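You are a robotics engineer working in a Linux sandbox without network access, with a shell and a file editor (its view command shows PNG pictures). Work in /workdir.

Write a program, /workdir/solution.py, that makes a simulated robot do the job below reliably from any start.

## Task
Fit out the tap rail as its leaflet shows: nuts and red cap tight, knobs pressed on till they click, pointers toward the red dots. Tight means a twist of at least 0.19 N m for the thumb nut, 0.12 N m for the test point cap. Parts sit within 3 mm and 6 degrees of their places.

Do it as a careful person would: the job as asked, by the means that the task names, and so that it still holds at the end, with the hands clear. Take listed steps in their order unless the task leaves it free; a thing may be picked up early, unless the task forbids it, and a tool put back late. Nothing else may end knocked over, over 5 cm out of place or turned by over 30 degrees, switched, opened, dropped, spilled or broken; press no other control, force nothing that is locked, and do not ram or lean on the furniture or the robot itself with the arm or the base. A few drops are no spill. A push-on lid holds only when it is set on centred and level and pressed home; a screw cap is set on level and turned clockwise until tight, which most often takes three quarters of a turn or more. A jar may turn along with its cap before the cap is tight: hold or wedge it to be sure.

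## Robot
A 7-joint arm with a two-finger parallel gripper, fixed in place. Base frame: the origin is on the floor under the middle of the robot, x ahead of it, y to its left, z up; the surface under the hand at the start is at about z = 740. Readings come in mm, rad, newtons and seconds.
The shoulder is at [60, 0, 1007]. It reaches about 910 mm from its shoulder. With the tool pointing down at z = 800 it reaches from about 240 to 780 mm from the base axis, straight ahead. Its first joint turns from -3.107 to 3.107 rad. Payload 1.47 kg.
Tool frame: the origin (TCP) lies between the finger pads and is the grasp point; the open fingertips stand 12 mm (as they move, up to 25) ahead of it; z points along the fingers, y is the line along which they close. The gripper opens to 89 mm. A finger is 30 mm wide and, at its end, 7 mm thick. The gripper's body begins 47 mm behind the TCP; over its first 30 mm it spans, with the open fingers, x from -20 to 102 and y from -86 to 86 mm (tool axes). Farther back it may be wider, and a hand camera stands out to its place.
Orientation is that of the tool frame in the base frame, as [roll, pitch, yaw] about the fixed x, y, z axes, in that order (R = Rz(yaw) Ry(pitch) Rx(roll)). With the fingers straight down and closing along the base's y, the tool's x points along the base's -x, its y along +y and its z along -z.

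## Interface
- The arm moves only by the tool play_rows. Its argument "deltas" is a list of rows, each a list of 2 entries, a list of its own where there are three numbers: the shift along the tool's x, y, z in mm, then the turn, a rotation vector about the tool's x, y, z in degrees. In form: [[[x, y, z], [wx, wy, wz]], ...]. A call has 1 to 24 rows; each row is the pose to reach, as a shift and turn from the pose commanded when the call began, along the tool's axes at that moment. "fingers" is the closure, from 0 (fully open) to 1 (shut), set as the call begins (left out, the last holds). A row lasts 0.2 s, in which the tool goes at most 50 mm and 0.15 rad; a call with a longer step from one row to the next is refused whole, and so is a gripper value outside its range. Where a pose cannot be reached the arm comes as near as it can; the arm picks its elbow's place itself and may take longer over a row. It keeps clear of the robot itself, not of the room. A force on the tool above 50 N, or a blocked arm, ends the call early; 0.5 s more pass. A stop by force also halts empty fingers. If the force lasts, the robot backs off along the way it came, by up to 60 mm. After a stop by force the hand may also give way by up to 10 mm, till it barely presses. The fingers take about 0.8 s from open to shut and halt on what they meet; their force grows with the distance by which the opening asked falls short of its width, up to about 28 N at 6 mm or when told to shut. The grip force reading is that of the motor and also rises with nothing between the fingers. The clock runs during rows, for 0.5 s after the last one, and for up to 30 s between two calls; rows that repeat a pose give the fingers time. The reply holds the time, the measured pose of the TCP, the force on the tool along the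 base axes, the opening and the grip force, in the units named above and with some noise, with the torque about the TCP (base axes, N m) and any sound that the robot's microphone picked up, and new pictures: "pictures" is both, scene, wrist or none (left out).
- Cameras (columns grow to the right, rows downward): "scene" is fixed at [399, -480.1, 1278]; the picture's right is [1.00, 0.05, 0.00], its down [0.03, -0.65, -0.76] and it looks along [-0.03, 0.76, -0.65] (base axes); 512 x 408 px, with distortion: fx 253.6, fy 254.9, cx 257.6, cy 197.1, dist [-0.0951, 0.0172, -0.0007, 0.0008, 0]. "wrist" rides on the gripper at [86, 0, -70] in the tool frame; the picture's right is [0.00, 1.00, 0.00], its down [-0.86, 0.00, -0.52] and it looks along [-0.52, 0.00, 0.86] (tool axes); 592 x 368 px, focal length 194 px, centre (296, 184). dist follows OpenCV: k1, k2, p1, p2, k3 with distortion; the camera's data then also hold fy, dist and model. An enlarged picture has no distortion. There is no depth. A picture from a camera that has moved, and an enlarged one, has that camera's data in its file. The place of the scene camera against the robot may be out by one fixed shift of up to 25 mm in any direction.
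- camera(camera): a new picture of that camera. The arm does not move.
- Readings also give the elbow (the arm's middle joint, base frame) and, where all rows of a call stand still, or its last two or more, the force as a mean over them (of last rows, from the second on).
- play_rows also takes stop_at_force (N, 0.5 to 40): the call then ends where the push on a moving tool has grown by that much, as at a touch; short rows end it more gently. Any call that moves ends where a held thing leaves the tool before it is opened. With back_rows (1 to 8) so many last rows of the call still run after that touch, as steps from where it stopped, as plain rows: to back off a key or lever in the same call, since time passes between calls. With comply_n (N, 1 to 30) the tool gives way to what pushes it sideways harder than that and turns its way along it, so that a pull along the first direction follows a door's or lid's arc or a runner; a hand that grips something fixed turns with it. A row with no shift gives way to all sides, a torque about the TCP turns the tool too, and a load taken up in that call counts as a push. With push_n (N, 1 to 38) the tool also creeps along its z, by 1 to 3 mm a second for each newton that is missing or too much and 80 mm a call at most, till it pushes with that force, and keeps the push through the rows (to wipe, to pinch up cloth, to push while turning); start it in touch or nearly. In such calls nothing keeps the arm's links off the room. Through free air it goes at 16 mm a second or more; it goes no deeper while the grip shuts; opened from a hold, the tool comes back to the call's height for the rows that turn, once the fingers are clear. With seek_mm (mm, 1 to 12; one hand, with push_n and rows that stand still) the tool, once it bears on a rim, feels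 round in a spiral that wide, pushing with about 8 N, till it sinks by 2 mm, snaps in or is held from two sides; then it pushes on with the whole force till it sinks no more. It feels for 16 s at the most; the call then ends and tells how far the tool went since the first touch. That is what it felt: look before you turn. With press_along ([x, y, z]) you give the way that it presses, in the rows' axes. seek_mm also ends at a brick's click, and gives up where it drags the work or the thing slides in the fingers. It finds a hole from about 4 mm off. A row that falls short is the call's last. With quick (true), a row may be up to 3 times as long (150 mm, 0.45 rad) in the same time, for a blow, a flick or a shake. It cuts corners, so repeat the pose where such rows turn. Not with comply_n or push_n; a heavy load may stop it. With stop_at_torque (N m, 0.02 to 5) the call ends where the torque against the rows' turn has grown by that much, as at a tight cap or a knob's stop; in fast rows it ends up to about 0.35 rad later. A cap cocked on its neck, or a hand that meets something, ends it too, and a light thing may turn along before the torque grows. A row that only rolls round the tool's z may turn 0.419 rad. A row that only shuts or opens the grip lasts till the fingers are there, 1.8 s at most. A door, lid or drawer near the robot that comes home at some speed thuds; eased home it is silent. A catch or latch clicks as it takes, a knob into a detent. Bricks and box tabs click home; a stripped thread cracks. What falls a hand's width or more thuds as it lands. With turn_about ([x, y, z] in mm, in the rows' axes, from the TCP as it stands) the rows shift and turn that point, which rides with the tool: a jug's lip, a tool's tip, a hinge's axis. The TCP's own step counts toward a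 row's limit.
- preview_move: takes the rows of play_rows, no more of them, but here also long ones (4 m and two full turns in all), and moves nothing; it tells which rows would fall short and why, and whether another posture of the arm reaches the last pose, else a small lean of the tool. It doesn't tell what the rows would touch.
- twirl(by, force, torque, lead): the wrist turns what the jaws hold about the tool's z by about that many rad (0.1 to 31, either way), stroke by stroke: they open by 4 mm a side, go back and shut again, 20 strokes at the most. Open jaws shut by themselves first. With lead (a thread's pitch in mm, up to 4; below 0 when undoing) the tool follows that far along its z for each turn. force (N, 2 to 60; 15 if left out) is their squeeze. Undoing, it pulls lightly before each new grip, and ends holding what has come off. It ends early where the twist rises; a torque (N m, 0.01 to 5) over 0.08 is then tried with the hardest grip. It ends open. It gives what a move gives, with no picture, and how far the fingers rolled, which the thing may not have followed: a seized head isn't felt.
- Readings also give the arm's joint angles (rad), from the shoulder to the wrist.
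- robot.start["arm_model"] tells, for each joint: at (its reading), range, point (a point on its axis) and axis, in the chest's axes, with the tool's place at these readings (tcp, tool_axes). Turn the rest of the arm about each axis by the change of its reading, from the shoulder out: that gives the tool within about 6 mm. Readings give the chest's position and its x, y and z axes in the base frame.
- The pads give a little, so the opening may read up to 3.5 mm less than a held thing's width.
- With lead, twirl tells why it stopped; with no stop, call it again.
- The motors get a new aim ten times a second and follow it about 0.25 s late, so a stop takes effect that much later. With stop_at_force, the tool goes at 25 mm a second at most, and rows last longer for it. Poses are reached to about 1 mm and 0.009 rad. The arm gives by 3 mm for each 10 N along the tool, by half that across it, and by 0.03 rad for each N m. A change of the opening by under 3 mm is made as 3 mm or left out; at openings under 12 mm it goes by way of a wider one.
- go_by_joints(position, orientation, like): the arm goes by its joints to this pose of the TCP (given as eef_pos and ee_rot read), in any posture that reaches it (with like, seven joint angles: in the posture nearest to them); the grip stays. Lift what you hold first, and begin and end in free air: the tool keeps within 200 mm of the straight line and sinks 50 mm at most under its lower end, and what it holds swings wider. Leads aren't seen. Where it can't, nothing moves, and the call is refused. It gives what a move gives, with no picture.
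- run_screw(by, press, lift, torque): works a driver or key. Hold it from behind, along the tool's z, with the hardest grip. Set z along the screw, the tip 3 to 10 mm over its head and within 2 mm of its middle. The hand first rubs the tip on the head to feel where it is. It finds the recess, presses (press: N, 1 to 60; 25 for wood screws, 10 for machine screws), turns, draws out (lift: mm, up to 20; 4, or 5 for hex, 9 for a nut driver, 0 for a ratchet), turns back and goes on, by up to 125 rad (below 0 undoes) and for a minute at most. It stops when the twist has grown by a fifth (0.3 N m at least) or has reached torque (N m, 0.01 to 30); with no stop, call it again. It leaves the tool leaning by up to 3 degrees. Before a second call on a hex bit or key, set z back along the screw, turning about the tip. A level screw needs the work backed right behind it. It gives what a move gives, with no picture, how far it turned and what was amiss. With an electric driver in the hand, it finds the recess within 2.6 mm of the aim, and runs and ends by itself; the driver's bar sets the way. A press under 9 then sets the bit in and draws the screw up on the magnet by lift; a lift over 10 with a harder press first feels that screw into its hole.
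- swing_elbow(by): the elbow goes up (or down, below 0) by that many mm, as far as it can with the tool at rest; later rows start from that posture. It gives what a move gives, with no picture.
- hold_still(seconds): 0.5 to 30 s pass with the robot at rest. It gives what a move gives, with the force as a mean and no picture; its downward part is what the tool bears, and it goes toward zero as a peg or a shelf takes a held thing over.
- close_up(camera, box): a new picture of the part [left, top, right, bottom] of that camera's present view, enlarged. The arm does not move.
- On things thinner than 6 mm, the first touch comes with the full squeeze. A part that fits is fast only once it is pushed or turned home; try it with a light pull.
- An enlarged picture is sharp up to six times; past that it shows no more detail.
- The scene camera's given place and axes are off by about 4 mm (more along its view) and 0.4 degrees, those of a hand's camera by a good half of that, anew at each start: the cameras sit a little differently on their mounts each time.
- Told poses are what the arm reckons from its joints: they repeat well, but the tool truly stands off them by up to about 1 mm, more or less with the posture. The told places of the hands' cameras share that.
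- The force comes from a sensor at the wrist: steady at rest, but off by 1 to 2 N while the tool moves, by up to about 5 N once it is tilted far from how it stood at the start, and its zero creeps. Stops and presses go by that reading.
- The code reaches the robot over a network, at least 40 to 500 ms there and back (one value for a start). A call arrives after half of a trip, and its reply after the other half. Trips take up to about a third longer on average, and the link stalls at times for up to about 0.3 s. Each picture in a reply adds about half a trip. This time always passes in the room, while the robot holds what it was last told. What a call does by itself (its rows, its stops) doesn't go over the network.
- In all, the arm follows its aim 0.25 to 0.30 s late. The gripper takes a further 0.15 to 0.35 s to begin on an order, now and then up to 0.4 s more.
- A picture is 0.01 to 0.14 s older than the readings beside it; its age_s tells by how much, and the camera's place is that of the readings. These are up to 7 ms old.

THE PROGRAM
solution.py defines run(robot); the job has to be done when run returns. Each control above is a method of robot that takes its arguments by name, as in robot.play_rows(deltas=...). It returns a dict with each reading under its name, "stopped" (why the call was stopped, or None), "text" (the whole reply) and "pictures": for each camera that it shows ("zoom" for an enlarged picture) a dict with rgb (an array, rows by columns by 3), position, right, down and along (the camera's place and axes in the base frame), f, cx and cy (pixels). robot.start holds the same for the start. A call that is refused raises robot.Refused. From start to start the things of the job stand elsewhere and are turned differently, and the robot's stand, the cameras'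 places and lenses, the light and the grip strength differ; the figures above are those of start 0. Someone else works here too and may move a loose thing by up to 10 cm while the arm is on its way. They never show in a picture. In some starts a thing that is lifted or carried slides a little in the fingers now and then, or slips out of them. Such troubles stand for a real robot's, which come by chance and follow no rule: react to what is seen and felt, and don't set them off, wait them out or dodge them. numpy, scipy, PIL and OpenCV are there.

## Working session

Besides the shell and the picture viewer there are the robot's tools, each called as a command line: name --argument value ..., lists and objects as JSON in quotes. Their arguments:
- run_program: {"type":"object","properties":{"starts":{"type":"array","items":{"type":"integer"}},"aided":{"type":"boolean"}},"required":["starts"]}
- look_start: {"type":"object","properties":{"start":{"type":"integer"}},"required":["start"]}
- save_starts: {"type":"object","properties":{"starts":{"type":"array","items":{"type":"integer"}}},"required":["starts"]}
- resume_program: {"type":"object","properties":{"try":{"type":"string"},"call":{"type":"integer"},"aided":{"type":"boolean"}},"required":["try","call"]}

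Start 0 reads:
time: 0.0
eef_pos: [436.1, 308.8, 1038.1]
ee_rot: [3.14, 0.002, 3.142]
ft_force: [0.0, 0.0, 0.0]
ft_torque: [0.0, 0.0, 0.0]
finger_gap: 88.8
gripper_force: 0.1
joint angles: [0.649, 0.024, 0.038, 1.808, -0.002, 1.307, -2.454]
elbow: [106.1, 38.0, 1299.0]
chest position: [0.1, 0.1, 1006.9]
chest axes: [[1.0, 0.0, 0.0], [0.0, 1.0, 0.0], [0.0, 0.0, 1.0]]
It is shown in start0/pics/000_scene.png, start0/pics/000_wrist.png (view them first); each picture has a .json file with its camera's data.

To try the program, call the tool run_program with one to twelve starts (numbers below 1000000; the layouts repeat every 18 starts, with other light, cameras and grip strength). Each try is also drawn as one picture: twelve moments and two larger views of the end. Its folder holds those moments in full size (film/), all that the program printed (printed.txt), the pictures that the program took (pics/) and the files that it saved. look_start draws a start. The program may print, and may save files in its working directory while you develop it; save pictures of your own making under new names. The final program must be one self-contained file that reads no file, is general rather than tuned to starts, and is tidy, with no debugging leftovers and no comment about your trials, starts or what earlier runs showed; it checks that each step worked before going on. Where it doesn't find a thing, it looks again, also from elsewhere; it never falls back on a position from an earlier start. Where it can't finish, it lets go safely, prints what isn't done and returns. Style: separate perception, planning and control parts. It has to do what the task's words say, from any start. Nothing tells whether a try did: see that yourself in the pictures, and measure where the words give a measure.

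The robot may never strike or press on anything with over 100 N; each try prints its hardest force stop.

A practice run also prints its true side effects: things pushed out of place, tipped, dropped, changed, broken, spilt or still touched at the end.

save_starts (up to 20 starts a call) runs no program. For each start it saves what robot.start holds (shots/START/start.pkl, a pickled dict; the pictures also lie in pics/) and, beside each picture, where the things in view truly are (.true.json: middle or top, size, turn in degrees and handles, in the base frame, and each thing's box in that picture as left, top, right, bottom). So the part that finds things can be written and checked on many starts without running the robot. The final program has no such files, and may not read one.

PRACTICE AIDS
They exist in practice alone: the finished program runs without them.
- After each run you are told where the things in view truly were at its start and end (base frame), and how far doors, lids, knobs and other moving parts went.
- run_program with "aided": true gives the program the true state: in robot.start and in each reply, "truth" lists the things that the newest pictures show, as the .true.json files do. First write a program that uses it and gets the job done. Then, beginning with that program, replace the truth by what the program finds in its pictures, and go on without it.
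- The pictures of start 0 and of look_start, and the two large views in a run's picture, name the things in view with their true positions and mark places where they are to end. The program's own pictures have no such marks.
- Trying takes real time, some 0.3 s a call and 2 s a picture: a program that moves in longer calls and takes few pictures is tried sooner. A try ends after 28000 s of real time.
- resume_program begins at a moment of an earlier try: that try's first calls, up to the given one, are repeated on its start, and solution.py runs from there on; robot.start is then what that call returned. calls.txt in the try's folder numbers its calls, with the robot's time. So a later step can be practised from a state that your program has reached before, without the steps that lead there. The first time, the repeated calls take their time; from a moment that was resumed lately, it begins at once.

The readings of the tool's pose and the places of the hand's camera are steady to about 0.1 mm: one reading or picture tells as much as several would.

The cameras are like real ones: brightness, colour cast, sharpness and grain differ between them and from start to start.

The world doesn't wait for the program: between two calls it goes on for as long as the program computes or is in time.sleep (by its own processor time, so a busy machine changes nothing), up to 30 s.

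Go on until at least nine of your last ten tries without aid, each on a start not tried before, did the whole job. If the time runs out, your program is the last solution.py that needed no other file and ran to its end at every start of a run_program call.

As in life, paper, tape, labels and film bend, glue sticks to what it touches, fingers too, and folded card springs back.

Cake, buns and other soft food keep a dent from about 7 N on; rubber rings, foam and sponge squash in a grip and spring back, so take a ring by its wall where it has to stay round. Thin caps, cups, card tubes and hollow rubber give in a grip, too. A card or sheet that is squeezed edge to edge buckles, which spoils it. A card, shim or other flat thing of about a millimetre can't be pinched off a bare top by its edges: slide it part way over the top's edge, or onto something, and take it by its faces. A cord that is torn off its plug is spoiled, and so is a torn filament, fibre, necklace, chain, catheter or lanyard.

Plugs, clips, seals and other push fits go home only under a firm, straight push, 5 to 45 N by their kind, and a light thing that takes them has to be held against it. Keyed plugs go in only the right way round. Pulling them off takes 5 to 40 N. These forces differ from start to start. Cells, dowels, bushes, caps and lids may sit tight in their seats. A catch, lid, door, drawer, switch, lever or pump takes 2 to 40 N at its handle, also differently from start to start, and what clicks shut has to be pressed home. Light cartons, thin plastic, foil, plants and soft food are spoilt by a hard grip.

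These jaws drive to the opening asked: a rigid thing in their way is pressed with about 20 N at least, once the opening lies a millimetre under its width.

```bash
cd /workdir; ls -laR . | head -50; cat start0/pics/*.json; nproc; free -g; python3 -c "import cv2, scipy, numpy; print(cv2.__version__, scipy.__version__, numpy.__version__)"
```

```text
.:
total 16
drwxr-xr-x  4 agent agent 4096 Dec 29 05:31 .
drwxr-xr-x 22 root  root  4096 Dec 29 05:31 ..
drwxr-xr-x  2 agent agent 4096 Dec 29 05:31 pics
drwxr-xr-x  3 agent agent 4096 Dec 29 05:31 start0

./pics:
total 8
drwxr-xr-x 2 agent agent 4096 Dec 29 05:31 .
drwxr-xr-x 4 agent agent 4096 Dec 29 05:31 ..

./start0:
total 12
drwxr-xr-x 3 agent agent 4096 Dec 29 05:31 .
drwxr-xr-x 4 agent agent 4096 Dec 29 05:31 ..
drwxr-xr-x 2 agent agent 4096 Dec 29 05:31 pics

./start0/pics:
total 704
drwxr-xr-x 2 agent agent   4096 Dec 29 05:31 .
drwxr-xr-x 3 agent agent   4096 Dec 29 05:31 ..
-rw-r--r-- 1 agent agent    274 Jan  1  1970 000_scene.json
-rw-r--r-- 1 agent agent 340672 Jan  1  1970 000_scene.png
-rw-r--r-- 1 agent agent    193 Jan  1  1970 000_wrist.json
-rw-r--r-- 1 agent agent 357322 Jan  1  1970 000_wrist.png
{"position": [399.0, -480.1, 1278.0], "right": [0.999, 0.0455, 0.0], "down": [0.0295, -0.6478, -0.7612], "along": [-0.0346, 0.7604, -0.6485], "f": 253.6, "cx": 257.6, "cy": 197.1, "fy": 254.9, "dist": [-0.0951, 0.0172, -0.0007, 0.0008, 0], "model": "radial", "age_s": 0.069}{"position": [351.7, 308.3, 1106.9], "right": [-0.0015, 1.0, 0.0001], "down": [0.8558, 0.0012, 0.5174], "along": [0.5174, 0.0009, -0.8558], "f": 194.5, "cx": 296.0, "cy": 184.0, "age_s": 0.097}2
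               total        used        free      shared  buff/cache   available
Mem:               3           0           3           0           0           3
Swap:              0           0           0
4.12.0 1.16.1 2.3.5
```

View /workdir/start0/pics/000_scene.png

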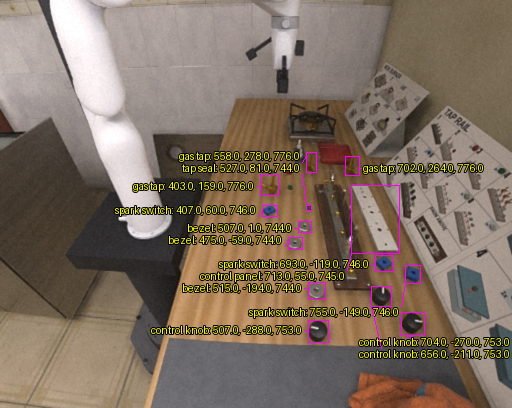

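View /workdir/start0/pics/000_wrist.png

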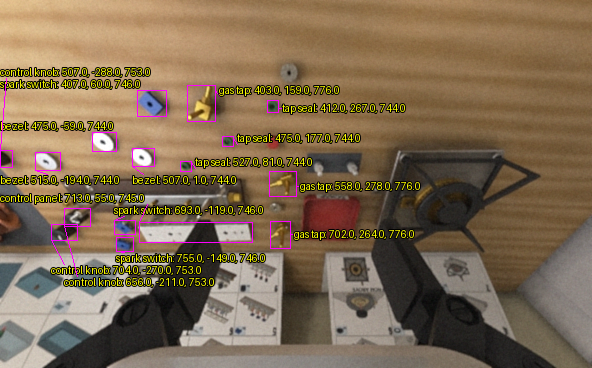

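save_starts --starts '[0,1,2,3,4,5,6,7,8,9,10,11,12,13,14,15,16,17]'

```text
shots/0: start.pkl, pics/000_scene.true.json, pics/000_wrist.true.json
shots/1: start.pkl, pics/000_scene.true.json, pics/000_wrist.true.json
shots/2: start.pkl, pics/000_scene.true.json, pics/000_wrist.true.json
shots/3: start.pkl, pics/000_scene.true.json, pics/000_wrist.true.json
shots/4: start.pkl, pics/000_scene.true.json, pics/000_wrist.true.json
shots/5: start.pkl, pics/000_scene.true.json, pics/000_wrist.true.json
shots/6: start.pkl, pics/000_scene.true.json, pics/000_wrist.true.json
shots/7: start.pkl, pics/000_scene.true.json, pics/000_wrist.true.json
shots/8: start.pkl, pics/000_scene.true.json, pics/000_wrist.true.json
shots/9: start.pkl, pics/000_scene.true.json, pics/000_wrist.true.json
shots/10: start.pkl, pics/000_scene.true.json, pics/000_wrist.true.json
shots/11: start.pkl, pics/000_scene.true.json, pics/000_wrist.true.json
shots/12: start.pkl, pics/000_scene.true.json, pics/000_wrist.true.json
shots/13: start.pkl, pics/000_scene.true.json, pics/000_wrist.true.json
shots/14: start.pkl, pics/000_scene.true.json, pics/000_wrist.true.json
shots/15: start.pkl, pics/000_scene.true.json, pics/000_wrist.true.json
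shots/16: start.pkl, pics/000_scene.true.json, pics/000_wrist.true.json
shots/17: start.pkl, pics/000_scene.true.json, pics/000_wrist.true.json
```

```bash
cd /workdir; ls -la shots/0 shots/0/pics; cat shots/0/pics/000_scene.true.json; echo; cat shots/0/pics/000_wrist.true.json; python3 -c "
import pickle
d=pickle.load(open('shots/0/start.pkl','rb'))
for k,v in d.items():
    if k=='pictures':
        for c,p in v.items(): print(c,{a:(b.shape if hasattr(b,'shape') else b) for a,b in p.items()})
    else: print(k,v)
"
```

```text
shots/0:
total 1268
drwxr-xr-x  3 agent agent    4096 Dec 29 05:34 .
drwxr-xr-x 20 agent agent    4096 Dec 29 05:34 ..
drwxr-xr-x  2 agent agent    4096 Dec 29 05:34 pics
-rw-r--r--  1 agent agent 1283041 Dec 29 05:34 start.pkl

shots/0/pics:
total 700
drwxr-xr-x 2 agent agent   4096 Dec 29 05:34 .
drwxr-xr-x 3 agent agent   4096 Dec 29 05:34 ..
-rw-r--r-- 1 agent agent    274 Jan  1  1970 000_scene.json
-rw-r--r-- 1 agent agent 335576 Jan  1  1970 000_scene.png
-rw-r--r-- 1 agent agent   2660 Jan  1  1970 000_scene.true.json
-rw-r--r-- 1 agent agent    193 Jan  1  1970 000_wrist.json
-rw-r--r-- 1 agent agent 352803 Jan  1  1970 000_wrist.png
-rw-r--r-- 1 agent agent   2706 Jan  1  1970 000_wrist.true.json
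{"time_s": 0.0, "things": [{"name": "tap seal", "centre": [527.0, 81.0, 744.0], "size": [18.0, 18.0, 8.0], "yaw": 171.0, "tilt": 0, "foot_top_z": [740.0, 748.0], "box": [306, 205, 311, 210]}, {"name": "gas tap", "centre": [403.0, 159.0, 776.0], "size": [24.0, 54.0, 72.0], "yaw": 63.0, "tilt": 0, "foot_top_z": [740.0, 812.0], "box": [260, 174, 278, 195]}, {"name": "spark switch", "centre": [693.0, -119.0, 746.0], "size": [31.0, 26.0, 13.0], "yaw": -149.0, "tilt": 0, "foot_top_z": [740.0, 753.0], "box": [375, 255, 393, 271]}, {"name": "bezel", "centre": [475.0, -59.0, 744.0], "size": [37.0, 37.0, 8.0], "yaw": -173.0, "tilt": 0, "foot_top_z": [740.0, 748.0], "box": [288, 237, 302, 249]}, {"name": "tap seal", "centre": [475.0, 177.0, 744.0], "size": [18.0, 18.0, 8.0], "yaw": -173.0, "tilt": 0, "foot_top_z": [740.0, 748.0]}, {"name": "gas tap", "centre": [558.0, 278.0, 776.0], "size": [24.0, 54.0, 72.0], "yaw": -160.0, "tilt": 0, "foot_top_z": [740.0, 812.0], "box": [306, 152, 316, 172]}, {"name": "spark switch", "centre": [755.0, -149.0, 746.0], "size": [31.0, 26.0, 13.0], "yaw": -118.0, "tilt": 0, "foot_top_z": [740.0, 753.0], "box": [405, 265, 420, 283]}, {"name": "bezel", "centre": [507.0, 1.0, 744.0], "size": [37.0, 37.0, 8.0], "yaw": -18.0, "tilt": 0, "foot_top_z": [740.0, 748.0], "box": [298, 221, 311, 232]}, {"name": "tap seal", "centre": [412.0, 267.0, 744.0], "size": [18.0, 18.0, 8.0], "yaw": 102.0, "tilt": 0, "foot_top_z": [740.0, 748.0]}, {"name": "gas tap", "centre": [702.0, 264.0, 776.0], "size": [24.0, 54.0, 72.0], "yaw": -140.0, "tilt": 0, "foot_top_z": [740.0, 812.0], "box": [345, 156, 359, 175]}, {"name": "spark switch", "centre": [407.0, 60.0, 746.0], "size": [31.0, 26.0, 13.0], "yaw": -143.0, "tilt": 0, "foot_top_z": [740.0, 753.0], "box": [262, 205, 277,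 216]}, {"name": "bezel", "centre": [515.0, -194.0, 744.0], "size": [37.0, 37.0, 8.0], "yaw": -81.0, "tilt": 0, "foot_top_z": [740.0, 748.0], "box": [308, 282, 325, 299]}, {"name": "control panel", "centre": [713.0, 55.0, 745.0], "size": [270.0, 54.0, 11.0], "yaw": -88.0, "tilt": 0, "foot_top_z": [740.0, 751.0], "box": [351, 185, 399, 253]}, {"name": "control knob", "centre": [507.0, -288.0, 753.0], "size": [34.0, 34.0, 26.0], "yaw": 78.0, "tilt": 0, "foot_top_z": [740.0, 766.0], "box": [308, 320, 328, 342]}, {"name": "control knob", "centre": [704.0, -270.0, 753.0], "size": [34.0, 34.0, 26.0], "yaw": -100.0, "tilt": 0, "foot_top_z": [740.0, 766.0], "box": [401, 312, 424, 335]}, {"name": "control knob", "centre": [656.0, -211.0, 753.0], "size": [34.0, 34.0, 26.0], "yaw": -20.0, "tilt": 0, "foot_top_z": [740.0, 766.0], "box": [371, 286, 391, 306]}]}
{"time_s": 0.0, "things": [{"name": "tap seal", "centre": [527.0, 81.0, 744.0], "size": [18.0, 18.0, 8.0], "yaw": 171.0, "tilt": 0, "foot_top_z": [740.0, 748.0], "box": [180, 161, 191, 171]}, {"name": "gas tap", "centre": [403.0, 159.0, 776.0], "size": [24.0, 54.0, 72.0], "yaw": 63.0, "tilt": 0, "foot_top_z": [740.0, 812.0], "box": [187, 85, 215, 121]}, {"name": "spark switch", "centre": [693.0, -119.0, 746.0], "size": [31.0, 26.0, 13.0], "yaw": -149.0, "tilt": 0, "foot_top_z": [740.0, 753.0], "box": [114, 220, 135, 234]}, {"name": "bezel", "centre": [475.0, -59.0, 744.0], "size": [37.0, 37.0, 8.0], "yaw": -173.0, "tilt": 0, "foot_top_z": [740.0, 748.0], "box": [92, 132, 116, 151]}, {"name": "tap seal", "centre": [475.0, 177.0, 744.0], "size": [18.0, 18.0, 8.0], "yaw": -173.0, "tilt": 0, "foot_top_z": [740.0, 748.0], "box": [222, 136, 233, 146]}, {"name": "gas tap", "centre": [558.0, 278.0, 776.0], "size": [24.0, 54.0, 72.0],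 "yaw": -160.0, "tilt": 0, "foot_top_z": [740.0, 812.0], "box": [269, 171, 296, 196]}, {"name": "spark switch", "centre": [755.0, -149.0, 746.0], "size": [31.0, 26.0, 13.0], "yaw": -118.0, "tilt": 0, "foot_top_z": [740.0, 753.0], "box": [116, 237, 133, 251]}, {"name": "bezel", "centre": [507.0, 1.0, 744.0], "size": [37.0, 37.0, 8.0], "yaw": -18.0, "tilt": 0, "foot_top_z": [740.0, 748.0], "box": [132, 148, 154, 166]}, {"name": "tap seal", "centre": [412.0, 267.0, 744.0], "size": [18.0, 18.0, 8.0], "yaw": 102.0, "tilt": 0, "foot_top_z": [740.0, 748.0], "box": [267, 100, 278, 112]}, {"name": "gas tap", "centre": [702.0, 264.0, 776.0], "size": [24.0, 54.0, 72.0], "yaw": -140.0, "tilt": 0, "foot_top_z": [740.0, 812.0], "box": [270, 221, 290, 248]}, {"name": "spark switch", "centre": [407.0, 60.0, 746.0], "size": [31.0, 26.0, 13.0], "yaw": -143.0, "tilt": 0, "foot_top_z": [740.0, 753.0], "box": [137, 90, 166, 116]}, {"name": "bezel", "centre": [515.0, -194.0, 744.0], "size": [37.0, 37.0, 8.0], "yaw": -81.0, "tilt": 0, "foot_top_z": [740.0, 748.0], "box": [35, 152, 60, 170]}, {"name": "control panel", "centre": [713.0, 55.0, 745.0], "size": [270.0, 54.0, 11.0], "yaw": -88.0, "tilt": 0, "foot_top_z": [740.0, 751.0], "box": [139, 222, 252, 242]}, {"name": "control knob", "centre": [507.0, -288.0, 753.0], "size": [34.0, 34.0, 26.0], "yaw": 78.0, "tilt": 0, "foot_top_z": [740.0, 766.0], "box": [0, 150, 12, 167]}, {"name": "control knob", "centre": [704.0, -270.0, 753.0], "size": [34.0, 34.0, 26.0], "yaw": -100.0, "tilt": 0, "foot_top_z": [740.0, 766.0], "box": [51, 224, 77, 240]}, {"name": "control knob", "centre": [656.0, -211.0, 753.0], "size": [34.0, 34.0, 26.0], "yaw": -20.0, "tilt": 0, "foot_top_z": [740.0, 766.0], "box": [64, 208, 90, 226]}]}stopped None
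text time: 0.0
eef_pos: [436.1, 308.8, 1038.1]
ee_rot: [3.14, 0.002, 3.142]
ft_force: [0.0, 0.0, 0.0]
ft_torque: [0.0, 0.0, 0.0]
finger_gap: 88.8
gripper_force: 0.1
joint angles: [0.649, 0.024, 0.038, 1.808, -0.002, 1.307, -2.454]
elbow: [106.1, 38.0, 1299.0]
chest position: [0.1, 0.1, 1006.9]
chest axes: [[1.0, 0.0, 0.0], [0.0, 1.0, 0.0], [0.0, 0.0, 1.0]]
time 0.0
eef_pos [436.1, 308.8, 1038.1]
ee_rot [3.14, 0.002, 3.142]
ft_force [0.0, 0.0, 0.0]
ft_torque [0.0, 0.0, 0.0]
finger_gap 88.8
gripper_force 0.1
joint angles [0.649, 0.024, 0.038, 1.808, -0.002, 1.307, -2.454]
elbow [106.1, 38.0, 1299.0]
chest position [0.1, 0.1, 1006.9]
chest axes [[1.0, 0.0, 0.0], [0.0, 1.0, 0.0], [0.0, 0.0, 1.0]]
scene {'position': (3,), 'right': (3,), 'down': (3,), 'along': (3,), 'f': 253.6, 'cx': 257.6, 'cy': 197.1, 'fy': 254.9, 'dist': (5,), 'model': 'radial', 'age_s': 0.069, 'rgb': (408, 512, 3)}
wrist {'position': (3,), 'right': (3,), 'down': (3,), 'along': (3,), 'f': 194.5, 'cx': 296.0, 'cy': 184.0, 'age_s': 0.097, 'rgb': (368, 592, 3)}
arm_model {'at': [0.64909, 0.02374, 0.03875, 1.80903, -0.00105, 1.30743, -2.45376], 'range': [[-3.05433, 3.05433], [-2.02458, 2.05949], [-3.05433, 3.05433], [-0.05236, 3.15905], [-3.05433, 3.05433], [-1.65806, 3.10669], [-3.05433, 3.05433]], 'point': [[60.0, 0.0, 0.0], [60.0, 0.0, 0.0], [65.5, 4.2, 292.9], [106.1, 37.5, 291.7], [377.2, 260.3, 277.9], [377.2, 260.3, 277.9], [436.0, 308.6, 181.0]], 'axis': [[0.0, 0.0, 1.0], [-0.6044, 0.7967, 0.0], [0.0189, 0.0143, 0.9997], [-0.6348, 0.7727, 0.0009], [0.7462, 0.6133, -0.2589], [-0.635, 0.7725, -0.0001], [0.0013, 0.0009, -1.0]], 'slides': [False, False, False, False, False, False, False], 'tcp': [436.2, 308.8, 31.2], 'tool_axes': [[-1.0, -0.0002, -0.0013], [-0.0002, 1.0, 0.0009], [0.0013, 0.0009, -1.0]]}
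```

```bash
cd /workdir; mkdir -p tmp; python3 -c "
import pickle, numpy as np, cv2
ims=[];ws=[]
for s in range(18):
    d=pickle.load(open(f'shots/{s}/start.pkl','rb'))
    print(s,d['eef_pos'],d['ee_rot'],d['chest position'],d['pictures']['scene']['position'],d['pictures']['scene']['rgb'].shape,d['pictures']['wrist']['rgb'].shape,d['pictures']['wrist']['f'], d['pictures']['scene']['f'], list(d['pictures']['wrist'].keys()))
    a=d['pictures']['scene']['rgb'][:,:,::-1].copy(); cv2.putText(a,str(s),(5,25),0,0.9,(0,255,255),2); ims.append(cv2.resize(a,(512,408)))
    a=d['pictures']['wrist']['rgb'][:,:,::-1].copy(); cv2.putText(a,str(s),(5,25),0,0.9,(0,255,255),2); ws.append(cv2.resize(a,(592,368)))
for k in range(2):
    cv2.imwrite(f'tmp/sc{k}.png',np.vstack([np.hstack(ims[9*k+3*i:9*k+3*i+3]) for i in range(3)]))
    cv2.imwrite(f'tmp/wr{k}.png',np.vstack([np.hstack(ws[9*k+3*i:9*k+3*i+3]) for i in range(3)]))
"
```

```text
0 [436.1, 308.8, 1038.1] [3.14, 0.002, 3.142] [0.1, 0.1, 1006.9] [ 399.  -480.1 1278. ] (408, 512, 3) (368, 592, 3) 194.5 253.6 ['position', 'right', 'down', 'along', 'f', 'cx', 'cy', 'age_s', 'rgb']
1 [339.1, 408.3, 1018.3] [3.14, 0.002, -3.142] [-0.1, 0.1, 1006.8] [  64.5 -484.6 1279.9] (408, 512, 3) (368, 592, 3) 194.5 294.6 ['position', 'right', 'down', 'along', 'f', 'cx', 'cy', 'age_s', 'rgb']
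2 [-39.2, -449.7, 1124.2] [3.141, 0.0, -3.141] [-0.1, -0.1, 1007.1] [ 387.9 -503.6 1432. ] (408, 512, 3) (368, 592, 3) 194.5 205.9 ['position', 'right', 'down', 'along', 'f', 'cx', 'cy', 'age_s', 'rgb']
3 [226.8, 381.2, 1083.3] [3.141, 0.0, -3.142] [-0.0, -0.0, 1006.9] [ 226.2 -478.2 1281.9] (408, 512, 3) (368, 592, 3) 194.5 270.1 ['position', 'right', 'down', 'along', 'f', 'cx', 'cy', 'age_s', 'rgb']
4 [26.8, -464.3, 1081.4] [3.142, -0.002, -3.14] [0.1, -0.1, 1006.9] [ 391.3 -647.6 1430.9] (408, 512, 3) (368, 592, 3) 194.5 223.4 ['position', 'right', 'down', 'along', 'f', 'cx', 'cy', 'age_s', 'rgb']
5 [472.2, -228.6, 1026.7] [3.141, 0.002, -3.141] [-0.2, -0.0, 1007.0] [  59.1 -641.3 1432. ] (408, 512, 3) (368, 592, 3) 194.5 216.9 ['position', 'right', 'down', 'along', 'f', 'cx', 'cy', 'age_s', 'rgb']
6 [414.8, 336.3, 1054.2] [-3.141, 0.0, 3.141] [-0.1, -0.1, 1006.9] [ 229.7 -483.3 1437.2] (408, 512, 3) (368, 592, 3) 194.5 244.6 ['position', 'right', 'down', 'along', 'f', 'cx', 'cy', 'age_s', 'rgb']
7 [452.1, 203.5, 1046.5] [3.142, 0.0, -3.14] [-0.2, 0.1, 1007.2] [ 236.2 -636.1 1439.7] (408, 512, 3) (368, 592, 3) 194.5 290.5 ['position', 'right', 'down', 'along', 'f', 'cx', 'cy', 'age_s', 'rgb']
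8 [450.6, 44.1, 1062.7] [3.14, 0.0, -3.14] [-0.0, -0.1, 1007.1] [  63.1 -631.6 1281.6] (408, 512, 3) (368, 592, 3) 194.5 258.2 ['position', 'right', 'down', 'along', 'f', 'cx', 'cy', 'age_s', 'rgb']
9 [414.6, -168.7, 1070.6] [3.138, 0.002, 3.14] [0.1, -0.2, 1006.8] [  67.9  634.5 1283.7] (408, 512, 3) (368, 592, 3) 194.5 290.6 ['position', 'right', 'down', 'along', 'f', 'cx', 'cy', 'age_s', 'rgb']
10 [304.7, 400.8, 1124.2] [-3.141, 0.0, -3.14] [0.1, -0.2, 1007.0] [ 227.1 -481.9 1437.4] (408, 512, 3) (368, 592, 3) 194.5 235.8 ['position', 'right', 'down', 'along', 'f', 'cx', 'cy', 'age_s', 'rgb']
11 [471.0, 248.2, 1039.6] [3.141, 0.0, 3.141] [0.2, 0.1, 1006.9] [ 226.5 -483.7 1435.9] (408, 512, 3) (368, 592, 3) 194.5 269.0 ['position', 'right', 'down', 'along', 'f', 'cx', 'cy', 'age_s', 'rgb']
12 [317.2, -425.1, 1106.8] [3.14, 0.0, -3.14] [-0.1, 0.0, 1006.9] [  54.9 -639.8 1431.4] (408, 512, 3) (368, 592, 3) 194.5 232.6 ['position', 'right', 'down', 'along', 'f', 'cx', 'cy', 'age_s', 'rgb']
13 [173.7, 341.6, 1081.5] [3.141, -0.002, -3.138] [-0.1, -0.1, 1007.1] [ 222.7  631.3 1276.8] (408, 512, 3) (368, 592, 3) 194.5 257.2 ['position', 'right', 'down', 'along', 'f', 'cx', 'cy', 'age_s', 'rgb']
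14 [423.0, 103.2, 1126.2] [-3.142, -0.002, -3.14] [0.0, -0.0, 1007.0] [ 408.3  482.8 1437. ] (408, 512, 3) (368, 592, 3) 194.5 279.9 ['position', 'right', 'down', 'along', 'f', 'cx', 'cy', 'age_s', 'rgb']
15 [377.6, -118.5, 1093.7] [-3.142, 0.0, -3.14] [-0.1, -0.1, 1007.0] [ 410.3 -632.2 1438.7] (408, 512, 3) (368, 592, 3) 194.5 289.1 ['position', 'right', 'down', 'along', 'f', 'cx', 'cy', 'age_s', 'rgb']
16 [64.7, -518.8, 1087.3] [3.142, 0.0, -3.141] [0.1, 0.2, 1006.9] [ 393.1 -636.8 1433.4] (408, 512, 3) (368, 592, 3) 194.5 245.0 ['position', 'right', 'down', 'along', 'f', 'cx', 'cy', 'age_s', 'rgb']
17 [392.1, -1.3, 1074.8] [-3.142, 0.0, 3.141] [0.3, 0.1, 1006.9] [ 405.5  482.3 1436.4] (408, 512, 3) (368, 592, 3) 194.5 266.9 ['position', 'right', 'down', 'along', 'f', 'cx', 'cy', 'age_s', 'rgb']
```

View /workdir/tmp/sc0.png

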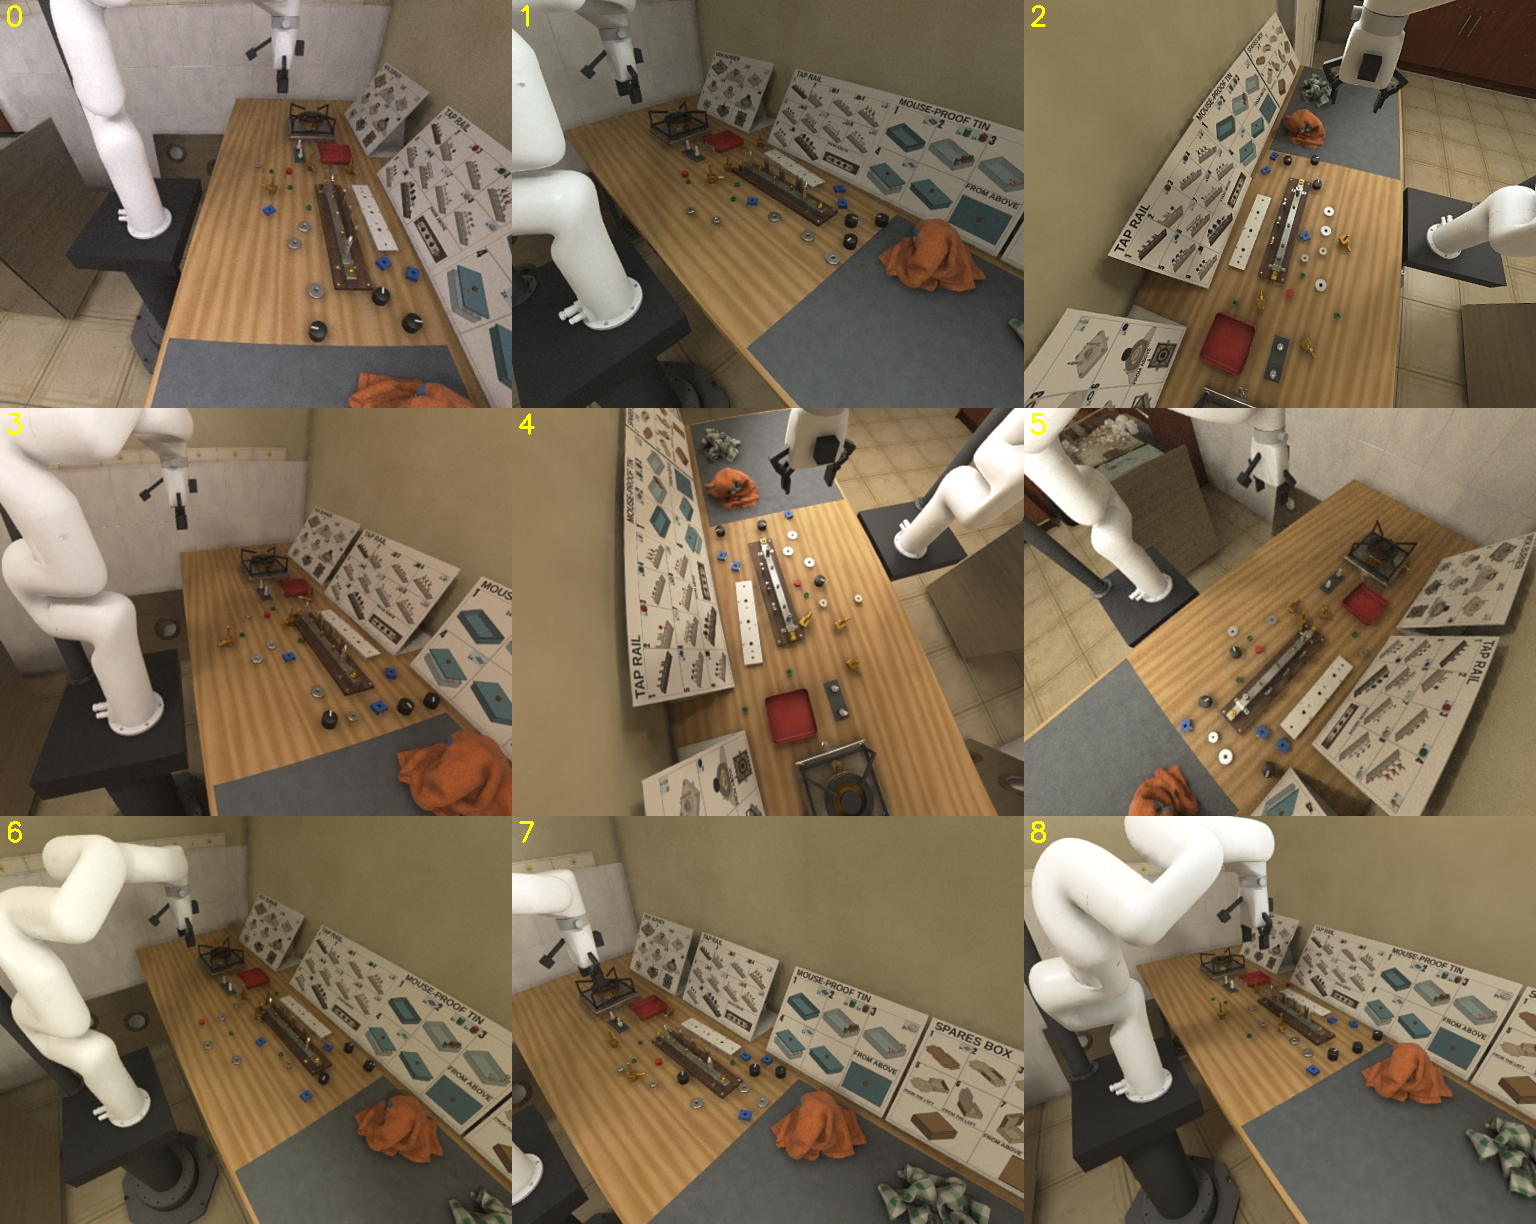

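View /workdir/tmp/wr0.png

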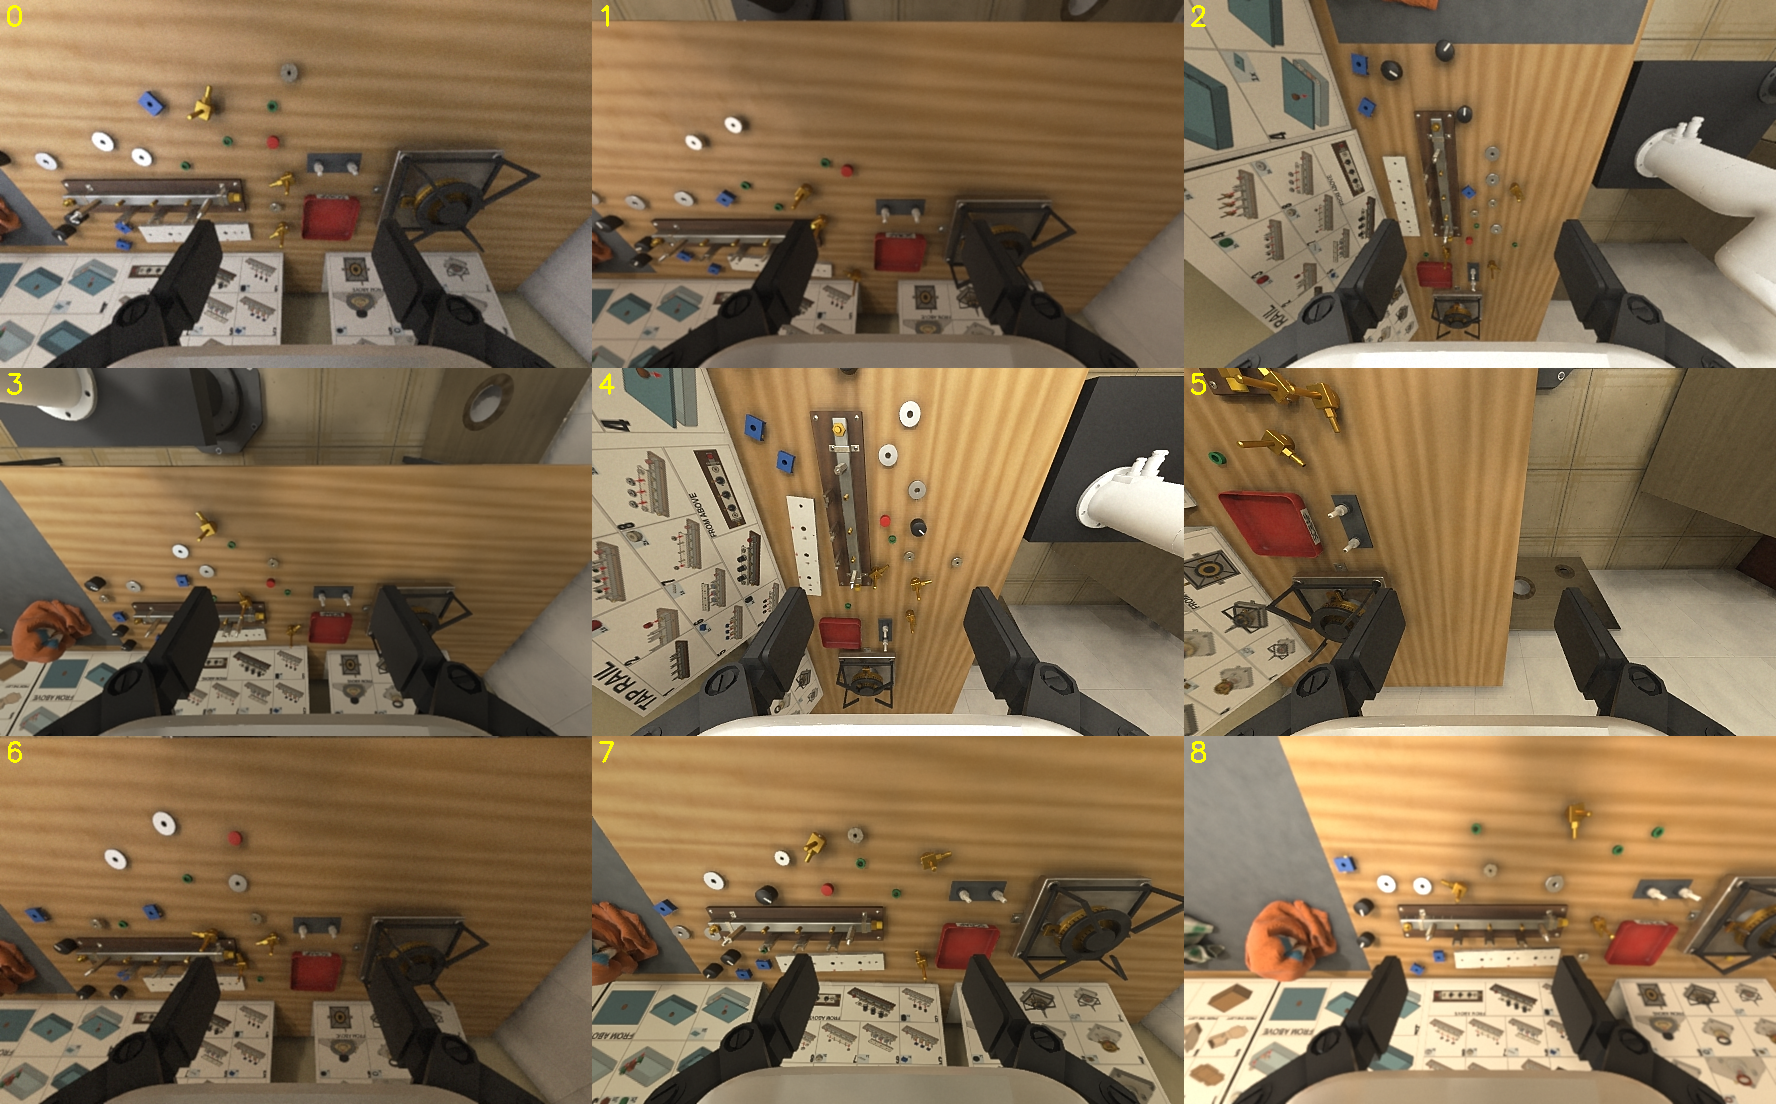

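View /workdir/tmp/sc1.png

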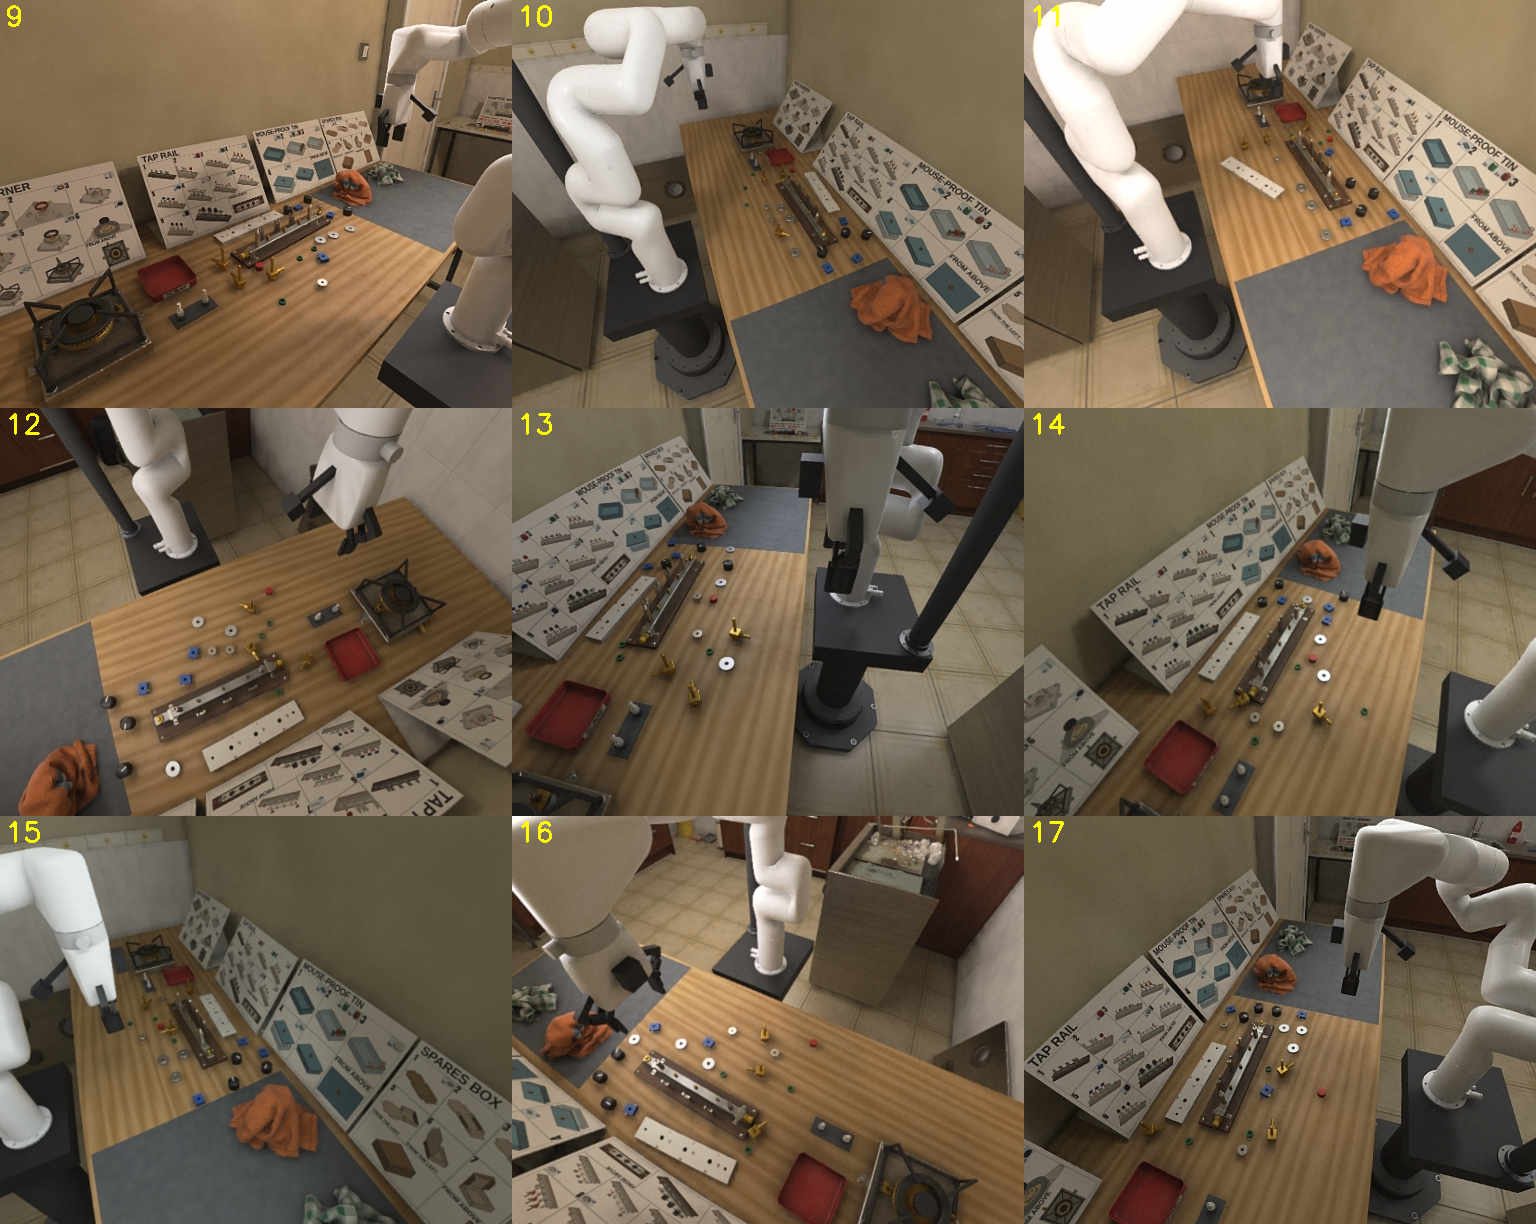

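```bash
cd /workdir; python3 -c "
import json
for s in range(18):
    d=json.load(open(f'shots/{s}/pics/000_scene.true.json'))['things']
    e=json.load(open(f'shots/{s}/pics/000_wrist.true.json'))['things']
    seen={}
    for t in d+e: seen[(t['name'],tuple(t['centre']))]=t
    by={}
    for (n,c),t in seen.items(): by.setdefault(n,[]).append((int(c[0]),int(c[1]),int(t['yaw'])))
    print(s, {n:len(v) for n,v in by.items()}, 'panel',by.get('control panel'), 'z',sorted(set(t['foot_top_z'][0] for t in seen.values())), 'rmax',max((c[0]**2+c[1]**2)**.5 for n,c in seen)//1,'rmin',min((c[0]**2+c[1]**2)**.5 for n,c in seen)//1, set((t['name'],tuple(t['size'])) for t in seen.values()) if s<3 else '')
"
```

```text
0 {'tap seal': 3, 'gas tap': 3, 'spark switch': 3, 'bezel': 3, 'control panel': 1, 'control knob': 3} panel [(713, 55, -88)] z [740.0] rmax 769.0 rmin 411.0 {('bezel', (37.0, 37.0, 8.0)), ('spark switch', (31.0, 26.0, 13.0)), ('gas tap', (24.0, 54.0, 72.0)), ('tap seal', (18.0, 18.0, 8.0)), ('control panel', (270.0, 54.0, 11.0)), ('control knob', (34.0, 34.0, 26.0))}
1 {'tap seal': 3, 'gas tap': 3, 'spark switch': 3, 'bezel': 3, 'control panel': 1, 'control knob': 3} panel [(725, 116, -98)] z [740.0] rmax 809.0 rmin 478.0 {('bezel', (37.0, 37.0, 8.0)), ('spark switch', (31.0, 26.0, 13.0)), ('gas tap', (24.0, 54.0, 72.0)), ('tap seal', (18.0, 18.0, 8.0)), ('control panel', (270.0, 54.0, 11.0)), ('control knob', (34.0, 34.0, 26.0))}
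2 {'gas tap': 3, 'spark switch': 3, 'bezel': 3, 'tap seal': 2, 'control panel': 1, 'control knob': 3, 'thumb nut': 1} panel [(202, -664, 179)] z [740.0] rmax 769.0 rmin 384.0 {('bezel', (37.0, 37.0, 8.0)), ('spark switch', (31.0, 26.0, 13.0)), ('gas tap', (24.0, 54.0, 72.0)), ('tap seal', (18.0, 18.0, 8.0)), ('thumb nut', (26.0, 26.0, 14.0)), ('control panel', (270.0, 54.0, 11.0)), ('control knob', (34.0, 34.0, 26.0))}
3 {'gas tap': 3, 'spark switch': 3, 'bezel': 3, 'tap seal': 2, 'control panel': 1, 'control knob': 3, 'thumb nut': 1} panel [(705, 147, -86)] z [739.0, 740.0] rmax 768.0 rmin 360.0 
4 {'tap seal': 3, 'gas tap': 3, 'spark switch': 3, 'bezel': 3, 'control panel': 1, 'control knob': 3} panel [(188, -660, 173)] z [739.0, 740.0] rmax 853.0 rmin 406.0 
5 {'gas tap': 3, 'spark switch': 3, 'bezel': 3, 'tap seal': 1, 'control panel': 1, 'control knob': 3, 'thumb nut': 2} panel [(189, -682, 180)] z [740.0] rmax 804.0 rmin 380.0 
6 {'tap seal': 3, 'gas tap': 3, 'spark switch': 3, 'bezel': 3, 'control panel': 1, 'control knob': 3} panel [(763, 55, -88)] z [740.0] rmax 836.0 rmin 376.0 
7 {'tap seal': 3, 'gas tap': 3, 'spark switch': 3, 'bezel': 3, 'control panel': 1, 'control knob': 3} panel [(718, 55, -88)] z [740.0] rmax 786.0 rmin 442.0 
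8 {'tap seal': 3, 'gas tap': 3, 'spark switch': 3, 'bezel': 3, 'control panel': 1, 'control knob': 3} panel [(713, 115, -88)] z [740.0] rmax 792.0 rmin 405.0 
9 {'tap seal': 3, 'gas tap': 3, 'spark switch': 3, 'bezel': 3, 'control panel': 1, 'control knob': 3} panel [(726, 93, -91)] z [740.0] rmax 754.0 rmin 451.0 
10 {'tap seal': 3, 'gas tap': 3, 'spark switch': 3, 'bezel': 3, 'control panel': 1, 'control knob': 3} panel [(728, 177, -97)] z [740.0] rmax 760.0 rmin 449.0 
11 {'tap seal': 3, 'gas tap': 3, 'spark switch': 3, 'bezel': 3, 'control panel': 1, 'control knob': 3} panel [(370, 200, 118)] z [740.0] rmax 837.0 rmin 420.0 
12 {'tap seal': 3, 'gas tap': 3, 'spark switch': 3, 'bezel': 3, 'control panel': 1, 'control knob': 3} panel [(39, -678, -178)] z [740.0] rmax 687.0 rmin 321.0 
13 {'tap seal': 3, 'gas tap': 3, 'spark switch': 3, 'bezel': 3, 'control panel': 1, 'control knob': 3} panel [(729, 156, -96)] z [740.0] rmax 760.0 rmin 417.0 
14 {'tap seal': 3, 'gas tap': 3, 'spark switch': 3, 'bezel': 3, 'control panel': 1, 'control knob': 3} panel [(790, 53, -89)] z [739.0, 740.0] rmax 821.0 rmin 377.0 
15 {'tap seal': 3, 'gas tap': 3, 'spark switch': 3, 'bezel': 3, 'control panel': 1, 'control knob': 3} panel [(705, 191, -93)] z [740.0] rmax 780.0 rmin 463.0 
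16 {'tap seal': 3, 'gas tap': 3, 'spark switch': 3, 'bezel': 3, 'control panel': 1, 'control knob': 3} panel [(168, -682, -174)] z [739.0, 740.0] rmax 703.0 rmin 351.0 
17 {'tap seal': 3, 'gas tap': 3, 'spark switch': 3, 'bezel': 3, 'control panel': 1, 'control knob': 3} panel [(758, 171, -91)] z [740.0] rmax 861.0 rmin 522.0 
```

```bash
cd /workdir; cat > lib0.py <<'EOF'
import numpy as np, cv2, json, pickle
from scipy.spatial.transform import Rotation as Rot

def pose_of(r):
    return np.array(r['eef_pos'],float), Rot.from_euler('xyz', r['ee_rot']).as_matrix()

def down(yaw, tilt=0.0):
    """tool x points along base angle yaw (deg); z down; tilt about tool y"""
    a=np.radians(yaw)
    x=np.array([np.cos(a),np.sin(a),0]); z=np.array([0,0,-1.]); y=np.cross(z,x)
    return np.stack([x,y,z],1)@Rot.from_euler('y',tilt,degrees=True).as_matrix()

class Arm:
    def __init__(s,robot):
        s.r=robot; s.last=robot.start; s.p,s.R=pose_of(robot.start)
    def go(s,p,R=None,step=45,**kw):
        p=np.array(p,float); R=s.R if R is None else R
        while True:
            d=s.R.T@(p-s.p); w=Rot.from_matrix(s.R.T@R).as_rotvec()
            n=max(1,int(np.ceil(max(np.linalg.norm(d)/step,np.linalg.norm(w)/0.14))))
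            m=min(n,24)
            rows=[[list(d*(i+1)/n),list(np.degrees(w)*(i+1)/n)] for i in range(m)]
            s.last=s.r.play_rows(deltas=rows,**kw)
            s.p=s.p+s.R@(d*m/n); s.R=s.R@Rot.from_rotvec(w*m/n).as_matrix()
            if s.last['stopped']: print('STOP',s.last['text']); s.p,s.R=pose_of(s.last); break
            if m==n: break
        return s.last
EOF
cat lib0.py > solution.py; cat >> solution.py <<'EOF'

def run(robot):
    a=Arm(robot)
    print(robot.start.get('truth'))
    # leaflet
    r=a.go([620,60,1000],down(180,0))
    print(r['text'])
    r=robot.camera(camera='wrist')
    r=a.go([680,90,950],down(180,-15))
    print(r['text'])
    r=robot.camera(camera='wrist')
    print(r['text'])
    for box in ([148,0,444,184],[148,92,444,276],[0,0,296,184],[296,0,592,184]):
        r=robot.close_up(camera='wrist',box=box)
        print(r['text'],{k:(v.shape if k=='rgb' else v) for k,v in r['pictures']['zoom'].items()})
    r=robot.close_up(camera='scene',box=[380,100,512,290])
    print(r['text'],{k:(v.shape if k=='rgb' else v) for k,v in r['pictures']['zoom'].items()})
    r=robot.close_up(camera='scene',box=[300,160,400,300])
EOF
```

```text
(no output)
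```

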